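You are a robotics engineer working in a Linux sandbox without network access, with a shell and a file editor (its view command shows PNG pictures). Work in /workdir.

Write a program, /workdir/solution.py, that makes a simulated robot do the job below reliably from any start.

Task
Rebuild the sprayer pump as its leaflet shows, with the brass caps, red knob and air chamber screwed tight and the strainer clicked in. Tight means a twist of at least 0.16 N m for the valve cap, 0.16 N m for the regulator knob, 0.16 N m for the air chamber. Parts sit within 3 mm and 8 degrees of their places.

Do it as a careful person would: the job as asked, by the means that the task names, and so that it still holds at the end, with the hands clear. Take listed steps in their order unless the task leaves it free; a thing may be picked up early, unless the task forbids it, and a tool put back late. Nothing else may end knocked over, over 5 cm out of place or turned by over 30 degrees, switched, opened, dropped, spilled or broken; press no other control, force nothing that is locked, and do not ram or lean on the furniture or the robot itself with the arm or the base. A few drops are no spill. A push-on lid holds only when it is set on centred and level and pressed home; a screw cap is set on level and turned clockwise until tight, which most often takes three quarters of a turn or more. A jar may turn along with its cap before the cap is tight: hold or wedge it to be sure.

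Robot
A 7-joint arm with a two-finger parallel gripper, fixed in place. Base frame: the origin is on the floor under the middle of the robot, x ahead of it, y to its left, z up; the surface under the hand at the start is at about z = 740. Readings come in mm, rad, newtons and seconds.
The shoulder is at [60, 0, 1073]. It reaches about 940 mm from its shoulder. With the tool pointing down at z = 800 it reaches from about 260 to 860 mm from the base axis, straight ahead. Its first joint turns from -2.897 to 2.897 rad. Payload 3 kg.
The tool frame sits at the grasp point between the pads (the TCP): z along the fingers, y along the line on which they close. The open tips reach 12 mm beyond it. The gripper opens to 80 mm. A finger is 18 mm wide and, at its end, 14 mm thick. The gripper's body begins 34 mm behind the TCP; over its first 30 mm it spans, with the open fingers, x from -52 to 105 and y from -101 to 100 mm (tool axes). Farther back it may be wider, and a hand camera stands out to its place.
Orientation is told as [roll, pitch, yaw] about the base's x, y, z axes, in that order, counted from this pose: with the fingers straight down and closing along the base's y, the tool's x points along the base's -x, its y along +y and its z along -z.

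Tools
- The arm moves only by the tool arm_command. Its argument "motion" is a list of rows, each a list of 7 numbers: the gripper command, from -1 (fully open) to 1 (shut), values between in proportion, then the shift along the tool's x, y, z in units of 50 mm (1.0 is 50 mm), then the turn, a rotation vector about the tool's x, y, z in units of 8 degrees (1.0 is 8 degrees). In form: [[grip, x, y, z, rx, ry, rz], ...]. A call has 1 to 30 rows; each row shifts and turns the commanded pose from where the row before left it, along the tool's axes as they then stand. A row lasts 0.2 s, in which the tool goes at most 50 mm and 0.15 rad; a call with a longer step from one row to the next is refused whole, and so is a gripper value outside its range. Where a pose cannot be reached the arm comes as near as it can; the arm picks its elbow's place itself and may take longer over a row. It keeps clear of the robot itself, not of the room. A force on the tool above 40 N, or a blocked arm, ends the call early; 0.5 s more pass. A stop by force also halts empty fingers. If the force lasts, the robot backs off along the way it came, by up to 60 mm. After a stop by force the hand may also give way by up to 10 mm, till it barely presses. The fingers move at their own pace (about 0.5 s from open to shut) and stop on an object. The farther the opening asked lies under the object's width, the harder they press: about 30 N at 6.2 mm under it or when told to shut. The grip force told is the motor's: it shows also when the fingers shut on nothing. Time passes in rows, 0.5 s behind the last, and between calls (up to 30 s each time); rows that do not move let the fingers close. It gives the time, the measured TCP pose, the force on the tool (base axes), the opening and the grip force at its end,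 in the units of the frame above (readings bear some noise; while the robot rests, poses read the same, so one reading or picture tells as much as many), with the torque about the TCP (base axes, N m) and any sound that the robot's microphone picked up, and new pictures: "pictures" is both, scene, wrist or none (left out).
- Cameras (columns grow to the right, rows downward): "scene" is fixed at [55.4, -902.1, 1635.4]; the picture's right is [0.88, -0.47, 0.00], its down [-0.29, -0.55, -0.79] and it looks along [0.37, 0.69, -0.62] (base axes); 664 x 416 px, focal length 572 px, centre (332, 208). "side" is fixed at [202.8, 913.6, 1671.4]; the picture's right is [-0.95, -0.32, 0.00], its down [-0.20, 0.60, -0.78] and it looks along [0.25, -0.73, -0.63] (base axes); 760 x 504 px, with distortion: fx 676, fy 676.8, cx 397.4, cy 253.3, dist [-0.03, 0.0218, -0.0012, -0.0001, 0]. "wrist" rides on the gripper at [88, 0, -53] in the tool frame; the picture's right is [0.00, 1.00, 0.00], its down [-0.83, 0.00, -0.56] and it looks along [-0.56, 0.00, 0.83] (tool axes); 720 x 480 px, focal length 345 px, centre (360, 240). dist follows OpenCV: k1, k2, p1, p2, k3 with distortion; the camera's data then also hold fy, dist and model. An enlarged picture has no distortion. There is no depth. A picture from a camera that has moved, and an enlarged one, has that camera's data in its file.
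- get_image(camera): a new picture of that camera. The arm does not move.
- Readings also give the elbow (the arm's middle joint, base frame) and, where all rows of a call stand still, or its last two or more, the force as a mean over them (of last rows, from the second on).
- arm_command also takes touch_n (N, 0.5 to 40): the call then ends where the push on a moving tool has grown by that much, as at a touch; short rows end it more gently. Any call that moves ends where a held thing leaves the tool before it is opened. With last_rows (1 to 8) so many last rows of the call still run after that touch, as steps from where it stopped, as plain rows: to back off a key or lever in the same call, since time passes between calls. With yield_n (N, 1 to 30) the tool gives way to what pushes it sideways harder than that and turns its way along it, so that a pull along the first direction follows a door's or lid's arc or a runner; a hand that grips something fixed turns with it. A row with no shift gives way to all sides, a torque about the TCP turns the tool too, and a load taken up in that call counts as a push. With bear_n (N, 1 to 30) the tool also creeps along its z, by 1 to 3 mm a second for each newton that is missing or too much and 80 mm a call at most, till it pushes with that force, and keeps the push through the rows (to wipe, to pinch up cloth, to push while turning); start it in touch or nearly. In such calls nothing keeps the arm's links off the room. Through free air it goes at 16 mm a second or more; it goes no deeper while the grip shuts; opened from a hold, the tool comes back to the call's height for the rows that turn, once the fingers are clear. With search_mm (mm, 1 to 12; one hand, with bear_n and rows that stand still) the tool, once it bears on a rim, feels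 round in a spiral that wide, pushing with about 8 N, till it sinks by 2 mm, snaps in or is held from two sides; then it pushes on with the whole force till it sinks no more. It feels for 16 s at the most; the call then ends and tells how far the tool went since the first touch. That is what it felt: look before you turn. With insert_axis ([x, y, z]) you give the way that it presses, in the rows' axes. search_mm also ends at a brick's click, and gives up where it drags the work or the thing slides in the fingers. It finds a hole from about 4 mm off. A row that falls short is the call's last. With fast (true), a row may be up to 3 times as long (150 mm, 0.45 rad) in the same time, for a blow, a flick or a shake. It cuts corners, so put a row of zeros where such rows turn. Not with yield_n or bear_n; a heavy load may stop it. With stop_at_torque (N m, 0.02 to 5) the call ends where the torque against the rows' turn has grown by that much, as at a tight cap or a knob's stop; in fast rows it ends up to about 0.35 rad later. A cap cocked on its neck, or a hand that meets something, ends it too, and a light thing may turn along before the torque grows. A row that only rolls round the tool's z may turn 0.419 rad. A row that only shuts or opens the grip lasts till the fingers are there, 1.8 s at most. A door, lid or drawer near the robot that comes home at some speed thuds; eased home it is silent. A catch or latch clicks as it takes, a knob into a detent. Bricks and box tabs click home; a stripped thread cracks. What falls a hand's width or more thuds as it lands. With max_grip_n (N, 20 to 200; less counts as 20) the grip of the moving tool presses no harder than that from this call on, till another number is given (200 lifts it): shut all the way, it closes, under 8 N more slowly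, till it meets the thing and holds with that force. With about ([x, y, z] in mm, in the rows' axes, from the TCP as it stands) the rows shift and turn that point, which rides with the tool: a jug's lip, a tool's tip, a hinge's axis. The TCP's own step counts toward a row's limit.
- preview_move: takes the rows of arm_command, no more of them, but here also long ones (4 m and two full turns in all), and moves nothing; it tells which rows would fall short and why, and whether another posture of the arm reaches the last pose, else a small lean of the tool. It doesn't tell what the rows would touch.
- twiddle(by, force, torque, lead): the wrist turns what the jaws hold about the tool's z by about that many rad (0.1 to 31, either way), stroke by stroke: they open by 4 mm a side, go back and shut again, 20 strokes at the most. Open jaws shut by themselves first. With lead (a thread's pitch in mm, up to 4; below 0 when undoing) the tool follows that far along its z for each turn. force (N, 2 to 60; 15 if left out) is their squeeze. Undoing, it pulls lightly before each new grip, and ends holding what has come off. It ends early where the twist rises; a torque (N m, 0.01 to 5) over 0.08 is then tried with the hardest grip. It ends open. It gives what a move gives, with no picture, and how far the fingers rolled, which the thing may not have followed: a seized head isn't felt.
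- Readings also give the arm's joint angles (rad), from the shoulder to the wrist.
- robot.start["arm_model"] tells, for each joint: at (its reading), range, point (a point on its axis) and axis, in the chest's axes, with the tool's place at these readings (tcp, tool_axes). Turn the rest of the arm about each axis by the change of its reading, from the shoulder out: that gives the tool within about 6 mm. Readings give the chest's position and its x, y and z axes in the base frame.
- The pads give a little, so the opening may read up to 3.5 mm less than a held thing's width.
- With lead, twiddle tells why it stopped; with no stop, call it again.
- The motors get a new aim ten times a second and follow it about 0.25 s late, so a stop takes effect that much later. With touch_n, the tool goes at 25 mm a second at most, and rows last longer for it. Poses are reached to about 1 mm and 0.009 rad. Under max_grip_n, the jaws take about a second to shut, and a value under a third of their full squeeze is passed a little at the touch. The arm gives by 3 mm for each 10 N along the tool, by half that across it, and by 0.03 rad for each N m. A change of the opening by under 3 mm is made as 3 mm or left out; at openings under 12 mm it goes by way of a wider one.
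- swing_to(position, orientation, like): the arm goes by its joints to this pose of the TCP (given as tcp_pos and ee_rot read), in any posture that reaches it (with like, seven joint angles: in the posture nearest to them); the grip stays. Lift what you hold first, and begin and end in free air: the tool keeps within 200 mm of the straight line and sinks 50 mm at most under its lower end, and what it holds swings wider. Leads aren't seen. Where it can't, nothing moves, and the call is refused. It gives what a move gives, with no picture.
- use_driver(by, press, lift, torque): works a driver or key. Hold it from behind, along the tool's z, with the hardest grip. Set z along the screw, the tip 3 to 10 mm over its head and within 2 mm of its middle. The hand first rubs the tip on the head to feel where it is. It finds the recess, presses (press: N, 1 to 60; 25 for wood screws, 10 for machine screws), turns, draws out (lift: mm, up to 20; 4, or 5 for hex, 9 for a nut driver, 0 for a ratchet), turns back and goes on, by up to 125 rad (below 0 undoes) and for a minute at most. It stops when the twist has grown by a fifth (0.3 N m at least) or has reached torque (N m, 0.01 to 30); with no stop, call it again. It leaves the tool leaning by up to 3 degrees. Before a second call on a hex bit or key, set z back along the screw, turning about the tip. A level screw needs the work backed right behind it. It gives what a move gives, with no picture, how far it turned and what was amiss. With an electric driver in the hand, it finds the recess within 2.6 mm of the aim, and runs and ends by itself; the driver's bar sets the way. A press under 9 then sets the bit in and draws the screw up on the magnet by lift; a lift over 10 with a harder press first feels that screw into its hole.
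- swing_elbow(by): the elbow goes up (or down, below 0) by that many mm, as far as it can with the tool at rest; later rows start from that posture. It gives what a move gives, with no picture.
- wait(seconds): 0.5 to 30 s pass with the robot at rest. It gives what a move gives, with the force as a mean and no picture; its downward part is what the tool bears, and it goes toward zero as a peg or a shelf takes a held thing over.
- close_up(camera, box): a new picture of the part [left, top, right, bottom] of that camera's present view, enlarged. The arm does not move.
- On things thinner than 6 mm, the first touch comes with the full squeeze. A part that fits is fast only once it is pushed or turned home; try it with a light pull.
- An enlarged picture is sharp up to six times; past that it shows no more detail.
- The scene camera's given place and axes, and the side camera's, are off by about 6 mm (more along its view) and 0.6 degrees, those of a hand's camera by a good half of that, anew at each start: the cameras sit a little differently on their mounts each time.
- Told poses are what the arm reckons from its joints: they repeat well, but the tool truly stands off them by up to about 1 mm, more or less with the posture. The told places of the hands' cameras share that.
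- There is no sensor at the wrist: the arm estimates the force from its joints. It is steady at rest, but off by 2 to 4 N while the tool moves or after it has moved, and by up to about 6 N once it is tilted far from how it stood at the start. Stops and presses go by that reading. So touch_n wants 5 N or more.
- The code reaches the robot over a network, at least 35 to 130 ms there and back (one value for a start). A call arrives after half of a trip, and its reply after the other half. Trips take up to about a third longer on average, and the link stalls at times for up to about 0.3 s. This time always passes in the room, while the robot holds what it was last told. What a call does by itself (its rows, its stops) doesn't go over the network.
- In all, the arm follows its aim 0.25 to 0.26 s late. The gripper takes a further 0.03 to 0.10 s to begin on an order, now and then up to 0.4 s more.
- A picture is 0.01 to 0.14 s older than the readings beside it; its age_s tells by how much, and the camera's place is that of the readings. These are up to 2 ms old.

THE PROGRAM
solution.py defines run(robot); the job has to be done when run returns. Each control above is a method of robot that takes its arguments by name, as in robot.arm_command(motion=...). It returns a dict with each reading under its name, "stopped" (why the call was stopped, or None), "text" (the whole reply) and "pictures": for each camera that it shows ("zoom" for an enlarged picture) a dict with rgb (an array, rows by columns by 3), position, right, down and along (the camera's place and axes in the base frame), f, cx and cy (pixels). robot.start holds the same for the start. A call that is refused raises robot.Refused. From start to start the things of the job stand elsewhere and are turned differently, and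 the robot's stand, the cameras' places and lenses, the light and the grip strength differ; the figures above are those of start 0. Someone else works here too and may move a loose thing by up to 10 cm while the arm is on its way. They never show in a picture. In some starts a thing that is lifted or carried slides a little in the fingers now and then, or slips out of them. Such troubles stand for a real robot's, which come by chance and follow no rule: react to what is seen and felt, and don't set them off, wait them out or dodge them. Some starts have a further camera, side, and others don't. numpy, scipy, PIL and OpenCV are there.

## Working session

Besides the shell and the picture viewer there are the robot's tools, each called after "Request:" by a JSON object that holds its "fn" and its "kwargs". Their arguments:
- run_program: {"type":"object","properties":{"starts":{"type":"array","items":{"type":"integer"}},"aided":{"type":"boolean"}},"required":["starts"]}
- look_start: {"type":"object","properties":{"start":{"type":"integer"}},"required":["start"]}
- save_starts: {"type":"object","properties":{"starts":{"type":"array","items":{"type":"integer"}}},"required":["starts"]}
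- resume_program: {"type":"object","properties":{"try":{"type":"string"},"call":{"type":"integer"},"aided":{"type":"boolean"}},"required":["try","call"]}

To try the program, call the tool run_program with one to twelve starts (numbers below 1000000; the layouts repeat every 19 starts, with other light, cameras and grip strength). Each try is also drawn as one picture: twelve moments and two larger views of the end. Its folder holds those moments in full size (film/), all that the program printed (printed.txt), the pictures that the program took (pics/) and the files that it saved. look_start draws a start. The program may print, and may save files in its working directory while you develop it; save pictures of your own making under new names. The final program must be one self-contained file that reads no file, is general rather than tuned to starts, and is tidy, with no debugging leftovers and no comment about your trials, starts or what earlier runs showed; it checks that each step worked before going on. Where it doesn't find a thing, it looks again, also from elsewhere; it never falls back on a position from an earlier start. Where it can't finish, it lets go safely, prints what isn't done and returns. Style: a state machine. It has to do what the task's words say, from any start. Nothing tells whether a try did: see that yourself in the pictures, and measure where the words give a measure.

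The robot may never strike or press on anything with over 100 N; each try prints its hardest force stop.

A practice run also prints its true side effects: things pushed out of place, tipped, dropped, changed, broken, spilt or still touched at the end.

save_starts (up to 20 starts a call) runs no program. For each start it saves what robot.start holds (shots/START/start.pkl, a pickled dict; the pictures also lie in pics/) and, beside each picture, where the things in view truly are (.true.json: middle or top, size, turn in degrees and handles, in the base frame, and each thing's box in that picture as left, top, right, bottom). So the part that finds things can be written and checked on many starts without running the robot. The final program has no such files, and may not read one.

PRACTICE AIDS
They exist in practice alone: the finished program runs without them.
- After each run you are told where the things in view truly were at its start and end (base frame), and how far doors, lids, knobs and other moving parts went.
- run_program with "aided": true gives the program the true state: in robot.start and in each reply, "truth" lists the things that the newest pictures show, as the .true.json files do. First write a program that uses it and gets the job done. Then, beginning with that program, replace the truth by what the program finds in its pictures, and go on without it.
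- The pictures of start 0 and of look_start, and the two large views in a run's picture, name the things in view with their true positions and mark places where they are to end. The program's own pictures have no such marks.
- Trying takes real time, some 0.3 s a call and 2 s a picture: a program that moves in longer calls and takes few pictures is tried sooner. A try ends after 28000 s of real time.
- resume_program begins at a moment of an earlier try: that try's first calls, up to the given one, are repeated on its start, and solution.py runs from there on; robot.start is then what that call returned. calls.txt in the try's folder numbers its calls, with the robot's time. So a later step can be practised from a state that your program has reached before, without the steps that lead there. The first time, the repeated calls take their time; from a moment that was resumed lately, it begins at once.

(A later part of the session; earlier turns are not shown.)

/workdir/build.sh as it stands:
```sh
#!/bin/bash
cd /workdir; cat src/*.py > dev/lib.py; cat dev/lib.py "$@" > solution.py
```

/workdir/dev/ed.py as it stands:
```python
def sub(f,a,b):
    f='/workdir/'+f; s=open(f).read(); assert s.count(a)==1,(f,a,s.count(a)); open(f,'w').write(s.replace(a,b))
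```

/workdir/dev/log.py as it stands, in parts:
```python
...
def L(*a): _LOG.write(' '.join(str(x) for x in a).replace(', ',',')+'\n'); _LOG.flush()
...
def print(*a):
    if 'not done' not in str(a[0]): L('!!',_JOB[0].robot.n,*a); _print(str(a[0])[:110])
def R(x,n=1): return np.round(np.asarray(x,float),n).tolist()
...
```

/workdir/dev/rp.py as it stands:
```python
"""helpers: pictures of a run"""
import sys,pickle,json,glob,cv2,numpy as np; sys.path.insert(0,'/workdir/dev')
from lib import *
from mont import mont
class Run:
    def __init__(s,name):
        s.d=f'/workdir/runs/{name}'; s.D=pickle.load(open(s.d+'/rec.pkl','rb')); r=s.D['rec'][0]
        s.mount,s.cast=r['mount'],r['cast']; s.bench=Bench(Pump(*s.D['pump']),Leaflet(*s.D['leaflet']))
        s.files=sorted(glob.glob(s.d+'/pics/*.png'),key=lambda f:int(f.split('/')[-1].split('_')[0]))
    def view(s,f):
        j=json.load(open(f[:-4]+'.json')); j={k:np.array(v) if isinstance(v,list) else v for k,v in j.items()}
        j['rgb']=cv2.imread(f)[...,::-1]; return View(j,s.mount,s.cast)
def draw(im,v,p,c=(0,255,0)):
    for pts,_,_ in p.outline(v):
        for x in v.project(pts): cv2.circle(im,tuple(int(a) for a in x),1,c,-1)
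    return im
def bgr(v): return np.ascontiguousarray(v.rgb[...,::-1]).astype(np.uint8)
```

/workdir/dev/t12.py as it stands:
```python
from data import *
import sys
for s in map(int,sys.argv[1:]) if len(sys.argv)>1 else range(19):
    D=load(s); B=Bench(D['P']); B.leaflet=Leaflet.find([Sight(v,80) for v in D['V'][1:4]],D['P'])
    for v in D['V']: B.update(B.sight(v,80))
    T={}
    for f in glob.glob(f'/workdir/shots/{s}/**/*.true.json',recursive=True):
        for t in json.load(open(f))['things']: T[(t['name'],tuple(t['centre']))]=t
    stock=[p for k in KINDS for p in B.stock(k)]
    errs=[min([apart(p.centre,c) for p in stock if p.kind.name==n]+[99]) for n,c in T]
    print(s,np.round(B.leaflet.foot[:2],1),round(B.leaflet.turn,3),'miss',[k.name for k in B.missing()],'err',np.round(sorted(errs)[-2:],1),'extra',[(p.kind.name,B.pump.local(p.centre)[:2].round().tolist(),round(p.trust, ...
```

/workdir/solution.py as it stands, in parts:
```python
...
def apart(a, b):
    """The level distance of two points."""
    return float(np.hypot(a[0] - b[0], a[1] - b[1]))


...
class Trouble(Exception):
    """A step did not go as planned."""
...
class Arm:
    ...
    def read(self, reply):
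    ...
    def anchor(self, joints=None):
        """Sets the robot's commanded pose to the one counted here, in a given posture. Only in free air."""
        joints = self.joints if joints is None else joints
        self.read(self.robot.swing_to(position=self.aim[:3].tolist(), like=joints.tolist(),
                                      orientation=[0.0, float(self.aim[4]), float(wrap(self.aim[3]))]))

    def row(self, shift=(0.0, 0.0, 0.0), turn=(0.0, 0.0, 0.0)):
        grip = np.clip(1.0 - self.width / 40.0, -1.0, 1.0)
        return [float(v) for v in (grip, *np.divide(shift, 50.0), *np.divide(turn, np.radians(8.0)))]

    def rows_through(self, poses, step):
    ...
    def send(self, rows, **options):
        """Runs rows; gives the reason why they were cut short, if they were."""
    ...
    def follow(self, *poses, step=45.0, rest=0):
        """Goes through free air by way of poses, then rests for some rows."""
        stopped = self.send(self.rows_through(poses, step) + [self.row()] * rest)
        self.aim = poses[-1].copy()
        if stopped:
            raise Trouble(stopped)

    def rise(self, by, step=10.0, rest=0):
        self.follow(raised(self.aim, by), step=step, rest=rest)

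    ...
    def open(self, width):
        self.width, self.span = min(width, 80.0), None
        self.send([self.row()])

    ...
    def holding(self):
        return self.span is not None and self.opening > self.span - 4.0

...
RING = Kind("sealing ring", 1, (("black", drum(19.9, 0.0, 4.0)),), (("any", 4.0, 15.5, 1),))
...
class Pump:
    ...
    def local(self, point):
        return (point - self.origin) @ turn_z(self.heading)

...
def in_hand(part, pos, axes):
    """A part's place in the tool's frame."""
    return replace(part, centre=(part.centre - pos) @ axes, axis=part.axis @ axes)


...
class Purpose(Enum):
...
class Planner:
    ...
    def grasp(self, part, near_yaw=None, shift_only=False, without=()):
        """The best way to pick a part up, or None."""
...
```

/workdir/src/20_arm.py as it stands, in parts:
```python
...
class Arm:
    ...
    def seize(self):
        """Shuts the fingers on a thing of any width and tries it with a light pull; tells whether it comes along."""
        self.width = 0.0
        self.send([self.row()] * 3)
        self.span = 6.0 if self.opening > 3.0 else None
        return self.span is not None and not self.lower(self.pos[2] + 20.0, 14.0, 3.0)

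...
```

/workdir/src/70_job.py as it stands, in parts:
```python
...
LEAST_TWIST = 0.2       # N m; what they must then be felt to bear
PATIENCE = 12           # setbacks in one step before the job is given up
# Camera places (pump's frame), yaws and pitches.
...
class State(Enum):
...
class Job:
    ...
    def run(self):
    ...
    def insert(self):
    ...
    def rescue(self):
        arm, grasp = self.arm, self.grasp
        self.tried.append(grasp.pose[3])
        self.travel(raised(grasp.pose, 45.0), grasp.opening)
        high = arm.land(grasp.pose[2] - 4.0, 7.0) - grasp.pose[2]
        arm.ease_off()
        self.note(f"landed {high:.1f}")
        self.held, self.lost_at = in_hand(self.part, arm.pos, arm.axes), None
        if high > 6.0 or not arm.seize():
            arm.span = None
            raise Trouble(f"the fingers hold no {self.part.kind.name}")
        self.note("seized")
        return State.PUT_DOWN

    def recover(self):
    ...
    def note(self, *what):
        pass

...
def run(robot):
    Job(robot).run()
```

```bash
cd /workdir && cat src/50_bench.py src/35_parts.py; cat dev/t33.py dev/t32.py dev/drop.py
```

```text
class Terrain:
    """The heights of all that stands on the table, widened by a margin."""
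    CORNER, SIZE = np.array([-600.0, -800.0]), (1600, 1100)

    def __init__(self, pump, blocks, margin, floor=1.2):
        self.pump = pump
        self.heights = np.full(self.SIZE, floor, np.float32)
        for block in sorted(blocks, key=lambda b: b.top):
            paint(self.heights, block.points(margin)[:24, :2] - self.CORNER, float(max(block.top + margin, floor)))

    def depths(self, points):
        """How far under its surface each point lies."""
        local = self.pump.local(points)
        columns, rows = np.round(np.clip(local[:, :2] - self.CORNER, 0, np.subtract(self.SIZE[::-1], 1))).astype(int).T
        return self.heights[rows, columns] - local[:, 2]

    def shortfall(self, points):
        """By how much points must be raised to be clear; 0 or less if they are."""
        return float(self.depths(points).max())

    def hides(self, points, eye):
        """For each point, whether it stands between that and an eye."""
        ways = (eye - points) / (eye[2] - points[:, 2:])
        return np.any([self.depths(points + ways * rise) > 0 for rise in np.arange(4.0, 90.0, 5.0)], axis=0)


@dataclass
class Bench:
    """What is known of the table: the pump, the parts fitted to it and the loose ones."""
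    pump: Pump
    leaflet: Leaflet = field(default_factory=Leaflet)
    loose: list = field(default_factory=list)
    fitted: list = field(default_factory=list)
    refuted: list = field(default_factory=list)     # parts that a close look did not find where they seemed to be
    upset: set = field(default_factory=set)         # kinds of which a part has been out of the hand's control

    def blocks_of(self, part):
        blocks, axis = [], part.axis @ turn_z(self.pump.heading)
        for _, profile in part.kind.pieces:
            low, high, radius = profile[0][0], profile[-1][0], max(r for _, r in profile)
            middle = self.pump.local(part.at((low + high) / 2))
            top = self.pump.local(part.rings(profile, 16))[:, 2].max()
            run = np.hypot(*axis[:2]) * (high - low) / 2
            rounding = radius * abs(axis[2])
            blocks.append(Block(middle[:2], (run, radius - rounding), rounding, top, turn=np.arctan2(axis[1], axis[0])))
        return blocks

    def blocks(self, without=()):
        parts = [block for part in self.loose + self.fitted if part not in without for block in self.blocks_of(part)]
        return FIXTURES + OTHER_JOBS + self.leaflet.blocks() + parts

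    def terrain(self, margin, without=()):
        return Terrain(self.pump, self.blocks(without), margin)

    def airway(self):
        """The terrain for travel, which also keeps over loose parts that are not where they were seen."""
        return Terrain(self.pump, self.blocks(), margin=12.0, floor=49.0)

    def sight(self, view, opening):
        """A view in which all but the loose parts is accounted for."""
        sight = Sight(view, opening)
        for block in FIXTURES:
            if block.colours:
                sight.ignore(self.pump.place(block.points()), block.colours)
        for part in self.fitted:
            sight.ignore(part.points())
        for points in [self.leaflet.points()] + [block.points() for block in OTHER_JOBS[:2]]:
            sight.hidden |= sight.covered(self.pump.place(points), 1.5)
        spots = self.pump.local(view.on_plane(view.grid(), self.pump.origin[2]))[..., :2]
        sight.hidden |= np.any((spots < TABLE_AREA[0]) | (spots > TABLE_AREA[1]), axis=-1)
        return sight

    def hide_foreground(self, sight, part):
        """Rules out those pixels of a sight in which something may stand in front of a part."""
        others = [block for other in self.loose + self.fitted if other is not part for block in self.blocks_of(other)]
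        eye = sight.view.eye
        for block in FIXTURES + others:
            points = self.pump.place(block.points())
            nearer = np.min((points - part.centre) @ unit(at_height(part.centre - eye, 0.0))) < 0.0
            if nearer and points[:, 2].max() > part.bottom + 2.0 and apart(points.mean(axis=0), part.centre) < 150.0:
                sight.hidden |= sight.covered(points, 1.0)

    def floor_at(self, view, pixel, rise):
        """The height of what a part rests on, if its middle is seen at a pixel and lies so far above that."""
        for block in (RING_BAR, RACK, RED_PLATE):
            floor = self.pump.origin[2] + block.top
            if block.holds(self.pump.local(view.on_plane(pixel, floor + rise)), 3.0):
                return floor
        return self.pump.origin[2]

    def update(self, sight):
        """Takes in what a sight shows of the loose parts: they may be new, moved or gone."""
        self.loose = [part for part in self.loose if sight.shown_share(part) < 0.9 or sight.colour_share(part) > 0.25]
        for part in self.loose:
            if sight.shown_share(part) < 0.7:
                sight.ignore(part.points())
        for part in find_parts(sight, self):
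            if part.match < 0.48 or sight.shown_share(part) < 0.4:
                continue
            part.trust = part.match * sight.shown_share(part) ** 2 * sight.view.scale(part.centre) ** 0.3
            if any(overlap(part, other) and part.trust < 1.15 * other.trust for other in self.refuted):
                continue
            rivals = [other for other in self.loose if overlap(part, other)]
            if all(part.trust > other.trust or sight.colour_share(other) < 0.5 < sight.shown_share(other) for other in rivals):
                self.swap(rivals, [part])

    def swap(self, old, new=()):
        self.loose = [part for part in self.loose if part not in old] + list(new)

    def left(self, kind):
        return kind.count - sum(part.kind is kind for part in self.fitted)

    def unfitted(self):
        return [kind for kind in KINDS if self.left(kind)]

    def stock(self, kind):
        """The loose parts of a kind, as many as there should be, the surest first."""
        parts = [part for part in self.loose if part.kind is kind]
        return sorted(parts, key=lambda part: -part.trust)[:self.left(kind)]

    def missing(self):
        return [kind for kind in KINDS if len(self.stock(kind)) < self.left(kind)]


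def overlap(a, b):
    """Whether two parts would stand in each other, so that they must be one thing."""
    spines = [np.array([part.at(height) for height in np.linspace(0.25, 0.75, 4) * part.kind.height])[:, :2] for part in (a, b)]
    gap = np.linalg.norm(spines[0][:, None] - spines[1], axis=-1).min()
    return gap < 0.6 * sum(min(max(r for _, r in profile) for _, profile in part.kind.pieces) for part in (a, b))

# ----------------------------------------------------------------------------------- the parts

def drum(radius, low, high, bevel=0.8):
    return (low, radius - bevel), (low + bevel, radius), (high - bevel, radius), (high, radius - bevel)


def dome(radius, middle, rise, first=0.0):
    return tuple((middle + rise * np.sin(a), radius * np.cos(a)) for a in np.arange(first, 1.51, 0.25))


@dataclass(frozen=True, eq=False)
class Kind:
    """A body of revolution, told from the end that goes into the pump first: its foot."""
    name: str
    count: int
    pieces: tuple           # convex pieces: (colour, profile of (height, radius))
    faces: tuple = ()       # discs on its ends: (colour, height, radius, 1 if they face up, else -1)
    lean: float = 0.0       # how its axis rises when it lies on its side
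    core: float = 1.0       # the share of its size that shows its colour; the rest mirrors the table

    @cached_property
    def profile(self):
        return np.concatenate([profile for _, profile in self.pieces])

    @cached_property
    def height(self):
        return self.profile[:, 0].max()

    @cached_property
    def radius(self):
        return self.profile[:, 1].max()


SEAT = Kind("valve seat", 4, (("blue", drum(11.0, 0.0, 9.0)),), (("any", 9.0, 5.5, 1), ("any", 0.0, 5.5, -1)))
BALL = Kind("valve ball", 4, (("steel", ((0.0, 0.1), *dome(8.0, 8.0, 8.0, first=-1.5), (16.0, 0.1))),), core=0.85)
CAGE = Kind("valve cage", 3, (("steel", drum(11.0, 0.0, 22.3)),),
            (("white", 22.3, 10.3, 1), ("dark", 22.4, 4.0, 1), ("white", 0.0, 10.3, -1), ("steel", -0.1, 9.0, -1)))
CAP = Kind("valve cap", 3, (("brass", drum(18.3, 0.0, 22.0)),), (("gleam", 22.0, 17.3, 1),))
PLUNGER = Kind("regulator plunger", 1, (("brass", drum(10.8, 0.0, 10.5)), ("brass", drum(5.9, 9.5, 29.0))),
               (("gleam", 10.5, 10.0, 1), ("gleam", 29.0, 5.0, 1)), lean=-0.25)
SPRING = Kind("regulator spring", 1, (("steel", drum(10.3, 0.0, 22.0)),),
              (("hollow", 22.0, 7.5, 1), ("hollow", 0.0, 7.5, -1)), core=0.94)
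KNOB = Kind("regulator knob", 1, (("red", drum(18.6, 0.0, 40.0)),))
STRAINER = Kind("strainer", 1, (("mesh", ((0.0, 1.0),) + drum(10.7, 1.6, 22.0)), ("green", drum(14.9, 21.2, 31.4)),
                                ("green", drum(6.5, 30.0, 52.3, bevel=1.4))), lean=0.2)
RING = Kind("sealing ring", 1, (("black", drum(19.9, 0.0, 4.0)),), (("any", 4.0, 15.5, 1),))
CHAMBER = Kind("air chamber", 1, (("steel", drum(20.8, 0.0, 13.5)),
                                  ("yellow", ((12.7, 21.0), (13.7, 21.9)) + dome(21.9, 59.4, 14.7))))
KINDS = (SEAT, BALL, CAGE, CAP, PLUNGER, SPRING, KNOB, STRAINER, RING, CHAMBER)


@dataclass(eq=False)
class Part:
    kind: Kind
    centre: np.ndarray
    axis: np.ndarray        # from its foot to its top
    match: float = 0.0      # how well it fitted the picture that it was found in, up to 1
    trust: float = 0.0      # the same, weighed by how good a picture of it that was

    @classmethod
    def resting(cls, kind, spot, axis, floor):
        part = cls(kind, np.array(spot, float), np.array(axis, float))
        part.centre[2] += floor - part.bottom
        return part

    def at(self, height):
        """The point of the axis at a height over the foot."""
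        return self.centre + self.axis * (height - self.kind.height / 2)

    @property
    def bottom(self):
        heights, radii = self.kind.profile.T
        return self.at(0.0)[2] + np.min(heights * self.axis[2] - radii * np.hypot(*self.axis[:2]))

    @property
    def upright(self):
        return self.axis[2] > 0.9

    @property
    def lying(self):
        return abs(self.axis[2]) < 0.7

    @property
    def inverted(self):
        return self.axis[2] < -0.9

    def laid(self):
        """Its axis once it has come to rest on its side."""
        return unit(at_height(self.axis, 0.0)) * np.cos(self.kind.lean) + UP * np.sin(self.kind.lean)

    def rings(self, profile, count=32):
        """Points round the axis, for each (height, radius) of a profile."""
        x, y, z = self.axis
        side = unit(np.array([-z, 0.0, x] if abs(z) > 0.7 else [y, -x, 0.0]))
        spokes = circle(count)[:, :2] @ [side, np.cross(self.axis, side)]
        return np.concatenate([self.at(height) + radius * spokes for height, radius in profile])

    def points(self, count=16):
        return self.rings(self.kind.profile, count)

    def coloured(self, profile, count):
        """Rings round as much of it as shows its colour, which is its upper part."""
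        top = at_height(self.centre, 2.0 * self.centre[2] - self.bottom)
        return top + (self.rings(profile, count) - top) * self.kind.core

    def layers(self, eye):
        """The colours and points of its pieces and of the faces turned to an eye, farthest first."""
        eye_height = (eye - self.at(0.0)) @ self.axis
        layers = [((profile[0][0] + profile[-1][0]) / 2, colour, profile) for colour, profile in self.kind.pieces]
        layers += [(height, colour, [(height, radius)]) for colour, height, radius, side in self.kind.faces
                   if (eye_height - height) * side > 0]
        layers.sort(key=lambda layer: -abs(layer[0] - eye_height))
        return [(colour, self.coloured(profile, 24)) for _, colour, profile in layers]

    def outline(self, view, spacing=1.0):
        """Points along its outline in a view, their outward normals there and their colours."""
        shells = [self.coloured(profile, 48) for _, profile in self.kind.pieces]
        shells = [points[hull(view.project(points))] for points in shells]
        borders = [view.project(points).astype(np.float32) for points in shells]
        found = []
        for (colour, _), loop, border in zip(self.kind.pieces, shells, borders):
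            loop = np.vstack([loop, loop[:1]])
            run = np.r_[0.0, np.cumsum(np.linalg.norm(np.diff(view.project(loop), axis=0), axis=1))]
            stations = np.arange(0.0, run[-1], spacing * view.scale(self.centre))
            points = np.column_stack([np.interp(stations, run, column) for column in loop.T])
            pixels = view.project(points)
            free = [all(other is border or cv2.pointPolygonTest(other, tuple(pixel), False) < 0 for other in borders)
                    for pixel in pixels]
            found.append((points[free], outward(pixels)[free], colour))
        return found


def hull(pixels):
    return cv2.convexHull(pixels.astype(np.float32), returnPoints=False)[:, 0]


def paint(canvas, pixels, value=1):
    """Fills the convex hull of pixels."""
    border = np.clip(pixels[hull(pixels)], -1e6, 1e6)
    cv2.fillConvexPoly(canvas, np.round(border * 16).astype(np.int32), value, shift=4)
    return canvas
import sys,time; sys.path.insert(0,'/workdir/dev')
from t32 import *
st=pickle.load(open('/workdir/shots/0/start.pkl','rb')); K=Kinematics(st)
for s,kind,A,Bv,B,T in cases(sys.argv[1].split(',')):
    if len(sys.argv)>2 and kind.name.split()[-1] not in sys.argv[2].split(','): continue
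    t=time.time(); C=find_stray(kind,A,Bv,B); t1=time.time()-t
    c=np.array(T[-1]['centre']) if T else None
    out=f'{s[-2:]} {kind.name.split()[-1]:7} true {T and (B.pump.local(c).round().tolist(),T[-1]["tilt"])} '
    if C is not None:
        if kind is RING: B.fitted=[Part.resting(k,B.pump.rim(p),UP,740+HOME[k]) for k,p in STEPS[:-2]]
        P=Planner(K,B); P.thorough=True; g=P.fishing(C); B.fitted=[]
        m=C.mean(0); out+=f'n{len(C)} err {((m-c)@turn_z(B.pump.heading) if T else B.pump.local(m)).round().tolist()} '
        out+= f'y{g.pose[3]-B.pump.heading:.1f} p{g.pose[4]:.1f} w{g.span:.0f} o{g.opening} tip{g.pose[2]-lowest_tip(g.pose[4])-740:.0f}' if g else 'NO GRASP'
    print(out.replace('.0,',',').replace('.0]',']'),f't{t1:.0f}/{time.time()-t:.0f}')
import sys,time; sys.path.insert(0,'/workdir/dev')
from rp import *
KN={k.name:k for k in KINDS}
def cases(runs):
    for s in runs:
        D=pickle.load(open(f'/workdir/runs/{s}/drop.pkl','rb')); B=Bench(Pump(*D['pump']),Leaflet(*D['leaflet']))
        V=lambda o:[View(p,D['mount'],D['cast']) for p in o['pics']]
        seen=[]
        for a,b in zip(D['out'],D['out'][1:]):
            T={tuple(t['centre']):t for t in b['truth'] if t['name']==b['kind'] and apart(t['centre'],B.pump.origin)<190}
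            T=[t for t in T.values() if all(apart(t['centre'],u['centre'])>3 or u['name']!=t['name'] for u in a['truth'])]
            yield s,KN[b['kind']],V(a),V(b),B,T
if __name__=='__main__':
    rows=[]
    for s,kind,A,Bv,B,T in cases(sys.argv[1].split(',')):
        if kind.name.split()[-1] not in sys.argv[2].split(','): continue
        t=time.time(); P,votes,masks=find_stray(kind,A,Bv,B); t=time.time()-t
        if not T: continue
        c=np.array(T[-1]['centre']); ims=[]
        for v,m in zip(Bv,masks):
            im=bgr(v); e=m&~(cv2.erode(m.astype(np.uint8),np.ones((3,3)))>0); im[e]=(0,255,0)
            x,y=v.project(c); ims.append(cv2.resize(cv2.getRectSubPix(im,(100,100),(float(x),float(y))),(200,200)))
        for thr in (2,3):
            im=np.zeros((200,400,3),np.uint8); Q=B.pump.local(P[votes>=thr])-B.pump.local(c)
            for q in Q: 
                cv2.circle(im,(int(100+2*q[1]),int(100+2*q[0])),1,(200,200,200),-1)
                if abs(q[0])<50 and abs(q[1])<50: cv2.circle(im,(int(300+2*q[1]),int(100-2*q[2])),1,(200,200,100),-1)
            for x in (100,300): cv2.drawMarker(im,(x,100),(0,0,255))
            cv2.putText(im,f'{len(Q)} near {np.sum(np.hypot(*Q[:,:2].T)<30)} {B.pump.local(c).round()} {T[-1]["tilt"]}',(2,12),0,0.4,(0,255,255)); ims.append(im)
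        rows.append(np.hstack(ims)); print(s,kind.name,round(t,1),end='; ')
    cv2.imwrite('/workdir/dev/o.png',np.vstack(rows[:8]))

# ---- experiment: drop parts over the pump, four wide views after each
def run(robot):
    job=_JOB[0]=Job(Spy(robot)); rng=np.random.default_rng(zlib.crc32(np.asarray(robot.start['pictures']['wrist']['rgb']).tobytes())); out=[]
    def looks():
        pics=[];T=[]
        for pose,_ in job.first_looks:
            job.travel(pose,80.0); pics.append(job.picture().picture); T+=job.robot.truth
        return pics,T
    try:
        job.find_pump(); out.append(dict(kind=None,pics=[v.picture for _,v in job.first_looks],truth=[])); job.survey(); B=job.bench
        for kind in [RING,SEAT,BALL,CAGE,CAP,SPRING,PLUNGER,BALL,CAGE,SEAT,KNOB]:
            try:
                opts=[(g,p) for p in B.stock(kind) if (g:=job.planner.grasp(p)) and g.purpose is Purpose.FIT]
                if not opts: continue
                job.grasp,job.part=max(opts,key=lambda o:o[0].merit); job.setbacks=0
                if job.examine() is not State.PICK or job.grasp.purpose is not Purpose.FIT: continue
                job.come_over(); job.straddle(); job.lift()
                loc=np.array([rng.uniform(-22,22),rng.uniform(-95,95),0.0]); spot=B.pump.place(loc)
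                pose=make_pose(at_height(spot,740+66+job.held.at(0.0)[2]),yaw_at(spot,job.arm.aim[3]))
                job.travel(pose); job.arm.open(job.arm.opening+10); job.held=None; job.arm.rise(30.0,rest=4)
                pics,T=looks()
                out.append(dict(kind=kind.name,loc=loc,pics=pics,truth=T,loose=[(p.kind.name,p.centre,p.axis) for p in B.loose]))
            except Trouble as e:
                L('trouble',e); job.held=None; job.arm.take_stock(); job.arm.open(60); job.arm.rise(60)
    except Exception: L(traceback.format_exc())
    pickle.dump(dict(out=out,mount=job.mount,cast=job.cast,pump=(job.bench.pump.origin,job.bench.pump.heading),leaflet=(job.bench.leaflet.foot,job.bench.leaflet.turn)),open('drop.pkl','wb'))
```

```bash
cd /workdir && ./build.sh dev/log.py && sed -i 's/P.fishing(C)/P.fishing(kind,C,[])/' dev/t33.py && nproc && (timeout 500 python dev/t12.py 2>&1 | cut -c1-150 | tail -22)
```

```text
2
0 [161.3  -4.3] -0.019 miss [] err [1.5 1.5] extra [] low 0.69 []
1 [164.    0.7] 0.003 miss [] err [3.5 4. ] extra [('valve ball', [87.0, -244.0], np.float64(0.15))] low 0.72 []
2 [160.7 -15. ] -0.003 miss [] err [2.1 2.2] extra [] low 0.8 []
3 [164.   -0.7] 0.006 miss [] err [1.8 1.8] extra [] low 0.7 []
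4 [164.    0.7] -0.003 miss [] err [1.7 2. ] extra [('valve ball', [24.0, -122.0], np.float64(0.31))] low 0.72 []
5 [164.7  -0.7] -0.003 miss [] err [1.5 1.6] extra [] low 0.74 []
6 [164.   -0.7] 0.005 miss [] err [2.9 3. ] extra [] low 0.21 []
7 [164.   -0.7] -0.002 miss [] err [2.5 2.7] extra [] low 0.78 []
8 [164.   -0.7] -0.002 miss [] err [2.5 2.8] extra [] low 0.62 []
9 [142.  -93.7] -0.008 miss [] err [1.6 2. ] extra [] low 0.72 []
10 [126.7  15. ] -0.016 miss [] err [1.6 1.7] extra [] low 0.61 []
11 [164.7   1.3] -0.005 miss [] err [1.5 1.6] extra [] low 0.76 []
12 [164.   -0.7] 0.0 miss [] err [1.1 1.4] extra [] low 0.72 []
13 [163.3 -27.7] -0.021 miss [] err [2.8 3.2] extra [] low 0.69 []
14 [157.3   0.7] 0.008 miss [] err [2.2 2.7] extra [] low 0.72 []
15 [164.   -0.7] 0.0 miss [] err [1.3 1.7] extra [] low 0.3 []
16 [164.   -1.3] 0.0 miss [] err [1.7 1.7] extra [] low 0.77 []
17 [163.3  -0.7] 0.0 miss [] err [1.4 1.4] extra [] low 0.67 ['valve cage', 'valve cage']
18 [156.7  16.3] 0.024 miss [] err [2.5 2.6] extra [] low 0.6 []
```

```bash
cd /workdir && sleep 2; timeout 560 python dev/t33.py 033_start8,033_start9,033_start10 2>&1 | cut -c1-120
```

```text
t8 ring    true ([10, -112, 7], 18) n1832 err [-2, -4, 4] y-0.9 p0.5 w7 o15 tip8 t1/3
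t8 seat    true ([-12, -34, 24], 0) n1653 err [0, -0, 4] y-1.6 p0.0 w21 o25 tip29 t1/2
t8 ball    true ([71, 133, 7], 21) n655 err [0, 1, 3] y0.4 p0.1 w16 o28 tip4 t1/2
t8 cage    true ([-12, 40, 31], 0) n2669 err [-2, 0, 3] y-1.2 p0.5 w20 o25 tip31 t1/2
t8 cap     true [] n11307 err [3, 59, 39] y0.1 p0.0 w36 o48 tip29 t2/3
t8 plunger true ([-18, -149, 8], 105) n3458 err [4, 3, 5] y-1.0 p0.3 w31 o43 tip3 t1/3
t8 ball    true ([7, 26, 28], 63) n1103 err [-5, 0, 2] y-0.2 p0.0 w18 o26 tip31 t1/2
t8 cage    true ([-12, 32, 31], 0) n2933 err [11, -50, 1] y-0.1 p0.0 w32 o37 tip31 t3/4
t8 seat    true ([-10, 61, 31], 90) n740 err [-1, 1, 3] y-0.1 p-0.2 w20 o28 tip33 t1/2
t9 ring    true ([-9, -76, 36], 46) n1062 err [-2, -0, -4] y-0.4 p-0.1 w39 o44 tip30 t1/3
t9 seat    true ([-2, -41, 25], 180) n1736 err [-0, 1, 3] y0.0 p0.0 w20 o28 tip24 t1/2
t9 ball    true ([6, -130, 8], 94) n700 err [-1, 1, 2] y-1.3 p0.0 w16 o28 tip3 t1/3
t9 cage    true ([-5, -128, 11], 90) n5864 err [3, 2, 3] y-1.0 p0.4 w29 o37 tip7 t1/3
t9 cap     true ([2, -32, 32], 180) n10119 err [0, -1, 4] y0.0 p0.0 w33 o38 tip29 t2/3
t9 spring  true ([1, 19, 31], 90) n3743 err [1, -1, 0] y-0.1 p0.0 w21 o26 tip29 t1/2
t9 plunger true ([38, 43, 37], 115) n3379 err [-5, 1, 2] y-1.4 p0.5 w29 o41 tip28 t1/3
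t9 ball    true ([-3, -66, 35], 74) n2114 err [5, -1, -5] y-0.2 p0.0 w23 o35 tip26 t1/2
t9 cage    true ([-22, 30, 38], 68) n7482 err [8, -5, -4] y-1.6 p-0.5 w33 o41 tip30 t2/3
t9 seat    true ([-9, 47, 25], 0) n1354 err [2, 1, 5] y-0.0 p0.0 w20 o28 tip26 t1/2
t9 knob    true [] n13508 err [55, -180, 25] y-0.2 p0.0 w39 o51 tip9 t2/4
10 ring    true ([9, 63, 37], 53) n1104 err [1, -2, 0] y0.2 p-0.3 w36 o44 tip30 t1/2
10 seat    true ([11, 34, 25], 180) n1573 err [1, -1, 4] y1.6 p0.0 w20 o25 tip29 t1/2
10 ball    true ([-4, -41, 29], 13) n1065 err [1, 1, -0] y0.1 p0.0 w16 o24 tip25 t1/2
10 cage    true ([10, -43, 32], 180) n2713 err [-3, 2, -0] y-0.1 p0.0 w23 o28 tip25 t1/2
10 cap     true ([-4, -38, 36], 0) n3489 err [5, 4, 0] y0.1 p0.0 w33 o38 tip29 t2/3
10 plunger true [] n3160 err [-2, 135, 15] y1.8 p0.0 w19 o31 tip4 t2/3
10 ball    true [] n803 err [-10, -16, 28] y-0.4 p0.5 w16 o20 tip28 t1/2
10 cage    true [] n2348 err [4, 62, 34] y0.2 p0.0 w21 o33 tip27 t2/3
10 seat    true [] n2151 err [-34, -148, 10] y-1.2 p0.4 w21 o33 tip3 t1/3
```

```bash
cd /workdir && cat dev/t12.py; cat dev/res.py; cat dev/t30.py; cat src/40_pump.py | sed -n 1,50p; sed -n 1,75p src/45_station.py
```

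```text
from data import *
import sys
for s in map(int,sys.argv[1:]) if len(sys.argv)>1 else range(19):
    D=load(s); B=Bench(D['P']); B.leaflet=Leaflet.find([Sight(v,80) for v in D['V'][1:4]],D['P'])
    for v in D['V']: B.update(B.sight(v,80))
    T={}
    for f in glob.glob(f'/workdir/shots/{s}/**/*.true.json',recursive=True):
        for t in json.load(open(f))['things']: T[(t['name'],tuple(t['centre']))]=t
    stock=[p for k in KINDS for p in B.stock(k)]
    errs=[min([apart(p.centre,c) for p in stock if p.kind.name==n]+[99]) for n,c in T]
    print(s,np.round(B.leaflet.foot[:2],1),round(B.leaflet.turn,3),'miss',[k.name for k in B.missing()],'err',np.round(sorted(errs)[-2:],1),'extra',[(p.kind.name,B.pump.local(p.centre)[:2].round().tolist(),round(p.trust,2)) for p in B.loose if p not in stock],'low',round(min(p.trust for p in stock),2),[p.kind.name for p in stock if p.lying and p.kind not in(STRAINER,CHAMBER)])
# resume snippet: rebuilds robot.start, finds the pump, then CHECKs the port where a seat is wedged
def run(robot):
    import glob
    rep=robot.wait(seconds=0.5)
    st=pickle.load(open('/workdir/shots/0/start.pkl','rb'))
    robot.arm_command(motion=[[-0.5,0,0,-0.5,0,0,0]]*6)
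    rep=robot.arm_command(motion=[[-1,0,0,0,0,0,0]]*2,pictures='both')
    spy=Spy(robot); spy.start={**st,**robot.start,**rep}
    job=_JOB[0]=Job(spy); job.setbacks=3
    def choose():
        if getattr(job,'once',0): return State.LEAVE
        job.once=1
        job.hover((-10.0,0.0,290.0),0.0,0.3); job.picture()
        T=[t for t in spy.truth if t['name']=='valve seat' and t['centre'][2]>772]
        L('wedged',T)
        port=min(PORTS,key=lambda p:apart(job.bench.pump.rim(p),T[0]['centre']))
        job.todo=[(SEAT,port)]; job.part=job.fitted_part(); return State.CHECK
    job.choose=choose; job.survey=lambda: State.CHOOSE
    try: job.run()
    except Exception: L(traceback.format_exc()); _print(traceback.format_exc()[-400:])
    L('END',len(job.todo))
    pickle.dump(dict(rec=_REC,pump=job.bench and (job.bench.pump.origin,job.bench.pump.heading)),open('rec.pkl','wb'))
import sys,glob,re,pickle,numpy as np
sys.path.insert(0,'/workdir/dev')
from lib import *
for d in sorted(sum([glob.glob(f'/workdir/runs/{g}_start*') for g in sys.argv[1:]],[])):
    try: D=pickle.load(open(d+'/rec.pkl','rb'))
    except Exception: continue
    pump=Pump(*D['pump']); log=open(d+'/log.txt').read().split('\n')
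    tr={int(l.split()[0]):l for l in open(d+'/trace.txt')}
    P=lambda n:np.array(eval(re.findall(r'\[[-\d.,]+\]',tr[n])[0]))
    for i,l in enumerate(log):
        if l.startswith('!!') and 'slipped' in l:
            n=int(l.split()[1]); pre=[x for x in log[:i] if ' pre ' in x][-1].split()
            m=max(k for k in tr if k<n and float(re.search(r' g([\d.]+)',tr[k]).group(1))<3)+1
            while m not in tr: m+=1
            ks=[k for k in sorted(tr) if m<=k<=n]; path=sum(np.linalg.norm(P(a)-P(b)) for a,b in zip(ks,ks[1:]))
            print(d[-11:],n,pre[2],pre[4],'at',pump.local(P(n)).round(),'from',pump.local(P(m)).round(),'path',round(path),'t',round(float(tr[n].split()[1])-float(tr[m].split()[1]),1),'|',[x for x in log if 'END' in x][0])

# ------------------------------------------------------------------------------------ the pump

# The pump's frame: origin on the table under its middle, x from the valve row to the back row.
PORTS = {"valve 1": (-34.0, 64.0, 47.0), "valve 2": (-34.0, 0.0, 47.0), "valve 3": (-34.0, -64.0, 47.0),
         "regulator": (34.0, 72.0, 55.0), "chamber": (34.0, 0.0, 47.0), "inlet": (34.0, -72.0, 47.0)}
BORE_FLOOR, BORE_RADIUS, RIM_RADIUS, DRAIN_RADIUS, NECK_RADIUS = 22.2, 12.0, 13.0, 4.3, 15.0
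PLATE = (61.0, 111.0, 6.0)              # half length, half width, height


@dataclass
class Pump:
    origin: np.ndarray
    heading: float

    def place(self, local):
        return self.origin + np.asarray(local, float) @ turn_z(self.heading).T

    def local(self, point):
        return (point - self.origin) @ turn_z(self.heading)

    def rim(self, port):
        return self.place(PORTS[port])


def spot_pump(view):
    """The best match of a red plate with six brass necks in a picture: (score, Pump)."""
    cell, half = 4.0, 34
    red, blue, _ = view.tints()
    xs, ys = np.arange(100.0, 1100.0, cell), np.arange(-900.0, 900.0, cell)
    ground = np.stack(np.meshgrid(xs, ys, [0.0], indexing="ij"), axis=-1)[:, :, 0]

    def from_above(mask, height):
        pixels = view.project(ground + UP * (TABLE_Z + height))
        return sample(mask.astype(np.float32), pixels) * view.shows(pixels)

    reds = from_above((red > 0.6) & (blue > -0.5), PLATE[2])
    brass = from_above((blue < -0.6) & (red < 0.75), 42.0)
    span = np.arange(-half, half + 1) * cell
    patch = np.stack(np.meshgrid(span, span, [0.0], indexing="ij"), axis=-1)[:, :, 0]
    best = (0.0, None)
    for heading in np.radians(np.arange(-180, 180, 4)):
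        x, y, _ = np.moveaxis(patch @ turn_z(heading), -1, 0)
        port = np.min([np.hypot(x - px, y - py) for px, py, _ in PORTS.values()], axis=0)
        edge = np.maximum(abs(x) - PLATE[0], abs(y) - PLATE[1])
        scores = []
        for image, inside, around in ((brass, port < 14, (port > 22) & (edge < 0)),
                                      (reds, (edge < 0) & (edge > -12), (edge < -24) | ((edge > 6) & (edge < 18)))):
            kernel = inside / inside.sum() - around / around.sum()
            scores.append(np.maximum(cv2.filter2D(image, -1, kernel.astype(np.float32)), 0.0))

# --------------------------------------------------------------------------------- the station

@dataclass
class Block:
    """An upright prism with rounded corners that stands on the table; in the pump's frame."""
    middle: tuple
    half: tuple             # half length and width, without the rounding
    rounding: float
    top: float
    colours: tuple = ()     # the colours of parts that cannot be told from it
    turn: float = 0.0

    def points(self, margin=0.0):
        ring = circle(24) @ turn_z(np.pi / 24)
        ring = np.sign(ring) * (*self.half, 0.0) + ring * (self.rounding + margin)
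        ring = ring @ turn_z(self.turn).T + (*self.middle, 0.0)
        return np.vstack([ring, ring + UP * self.top])

    def holds(self, spot, margin=0.0):
        return np.all(abs((spot[:2] - self.middle) @ turn_z(self.turn)[:2, :2]) < np.add(self.half, margin))


GREYS = ("steel", "white", "dark", "black", "mesh", "gleam", "hollow")
METALS = GREYS + ("brass", "yellow")
COLOURS = METALS + ("blue", "green", "red")
RED_PLATE = Block((0.0, 0.0), PLATE[:2], 0.0, PLATE[2], ("red",))
RING_BAR = Block((16.0, -175.0), (22.0, 8.5), 0.0, 15.0)
RACK = Block((-15.0, 237.0), (13.0, 88.0), 0.0, 12.0)
FIXTURES = [RED_PLATE, RING_BAR, RACK,
            Block((16.0, -175.0), (22.0, 22.0), 0.0, 4.0),              # the foot of the ring's stand
            Block((0.0, 0.0), (45.0, 85.0), 4.0, 21.0, METALS),         # the pump's body
            Block((-34.0, -103.0), (1.0, 15.0), 8.0, 26.0, METALS)]     # its outlet
FIXTURES += [Block((x, 0.0), half, 8.5, 27.5, METALS) for x, half in ((-34, (0, 64)), (34, (0, 72)), (0, (34, 0)))]  # pipes
FIXTURES += [Block((x, y), (0.0, 0.0), 6.0, 10.0, GREYS) for x in (-52.0, 52.0) for y in (-101.0, 101.0)]
FIXTURES += [Block((x, y), (0.0, 0.0), radius, top, METALS) for x, y, rim in PORTS.values()
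             for radius, top in ((20.0, 36.0), (NECK_RADIUS + 0.5, rim))]
TABLE_AREA = ((-385.0, -560.0), (370.0, 438.0))
OTHER_JOBS = [Block((10.0, -660.0), (105.0, 205.0), 0.0, 35.0, COLOURS), Block((270.0, -700.0), (120.0, 215.0), 0.0, 270.0, COLOURS),
              Block((0.0, 700.0), (400.0, 220.0), 0.0, 50.0), Block((0.0, 850.0), (400.0, 220.0), 0.0, 150.0),
              Block((270.0, 780.0), (120.0, 215.0), 0.0, 270.0), Block((875.0, 0.0), (500.0, 2000.0), 0.0, 2000.0)]


@dataclass
class Leaflet:
    """The leaning leaflet and its prop; in the pump's frame."""
    foot: tuple = (152.0, 0.0, 0.0)     # the middle of its lower edge
    turn: float = 0.0
    SLOPE, LENGTH, HALF_WIDTH, DEPTH = 1.035, 305.0, 215.0, 200.0
    RISE = np.array([np.cos(SLOPE), 0.0, np.sin(SLOPE)])

    def place(self, points):
        return np.asarray(points) @ turn_z(self.turn).T + self.foot

    def points(self):
        return self.place([corner + (0.0, side * self.HALF_WIDTH, 0.0) for side in (1, -1)
                           for corner in (np.zeros(3), self.RISE * self.LENGTH, level(0.0) * self.DEPTH)])

    def blocks(self):
        steps = np.r_[np.arange(0.0, 40.0, 1.0), np.arange(40.0, self.DEPTH + 1.0, 4.0)]
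        return [Block(self.place(((near + far) / 2, 0.0, 0.0))[:2], ((far - near) / 2, self.HALF_WIDTH), 0.0,
                      min(far * np.tan(self.SLOPE), self.LENGTH * self.RISE[2]), turn=self.turn)
                for near, far in zip(steps, steps[1:])]

    @classmethod
    def find(cls, sights, pump):
        """The place at which its edges best part paper from wood."""
        edge = [((0.0, y, 0.0), cls.RISE, -level(0.0)) for y in np.arange(-190.0, 191.0, 20.0)]
        edge += [(cls.RISE * up + (0.0, side * cls.HALF_WIDTH, 0.0), (0.0, -side, 0.0), (0.0, side, 0.0))
                 for up in np.arange(10.0, 150.0, 12.0) for side in (1.0, -1.0)]
        points, inward, outside = np.moveaxis(np.array(edge), 1, 0)
        papers = [cv2.GaussianBlur(sight.like["steel"], (0, 0), 1.5) for sight in sights]

        def contrast(leaflet):
            total = 0.0
```

```bash
cd /workdir && cat > dev/inject.py <<'EOF'

# ---- fault injection: open the hand during carries
INJECT=dict(p=0.2,ring=2)
def setup(job):
    rng=np.random.default_rng(job.seed); arm=job.arm; follow=arm.follow; done={}
    def f(*poses,step=45.0,rest=0):
        if job.held is not None and arm.span is not None and apart(arm.aim,poses[-1])>60 and job.grasp.purpose is Purpose.FIT:
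            key=job.todo[0]; n=done.get(key,0); done[key]=n+1
            if (key[0] is RING and n<INJECT['ring']) or (n==0 and rng.random()<INJECT['p']):
                P=np.array([arm.aim,*poses]); run=np.r_[0,np.cumsum(np.linalg.norm(np.diff(P[:,:2],axis=0),axis=1))]
                s=run[-1]-rng.uniform(0,min(run[-1],130.0)) if rng.random()<0.75 else rng.uniform(0,run[-1])
                cut=np.array([np.interp(s,run,c) for c in P.T]); head=[p for p,r in zip(poses,run[1:]) if r<s]+[cut]
                rows=arm.rows_through(head,step); w=arm.width; arm.width=arm.opening+10; span=arm.span; arm.span=None
                rows[-1][0]=arm.row()[0]; arm.send(rows+[arm.row()]); arm.width=w; arm.send([arm.row()]*2); arm.span=span
                L(f'INJECT #{job.robot.n}',key[0].name,R(job.bench.pump.local(arm.pos),0))
                if arm.holding(): arm.aim=cut; return follow(*[p for p,r in zip(poses,run[1:]) if r>=s],step=step,rest=rest)
                raise Trouble('the part has slipped out of the fingers')
        return follow(*poses,step=step,rest=rest)
    arm.follow=f
EOF
cat > /tmp/e.py <<'EOF'
import sys; sys.path.insert(0,'/workdir/dev')
from ed import sub
sub('src/70_job.py','''        self.held, self.lost_at = in_hand(self.part, arm.pos, arm.axes), None
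        if high > 6.0 or not arm.seize():
            arm.span = None
            raise Trouble(f"the fingers hold no {self.part.kind.name}")
        self.note("seized")
        return State.PUT_DOWN
''','''        self.held = in_hand(self.part, arm.pos, arm.axes)
        if high < 6.0 and arm.seize():
            self.note("seized")
            self.lost_at = None
            return State.PUT_DOWN
        print(f"the fingers hold no {self.part.kind.name}")
        self.held = None
        self.setbacks += 1
        arm.open(grasp.opening)
        arm.rise(45.0)
        arm.anchor()
        return State.SEARCH if len(self.tried) % 3 else State.SURVEY
''')
sub('src/70_job.py','PATIENCE = 12 ','PATIENCE = 16 ')
EOF
python /tmp/e.py && ./build.sh dev/log.py dev/inject.py && python -c "import ast;ast.parse(open('solution.py').read())"
```

```text
(no output)
```

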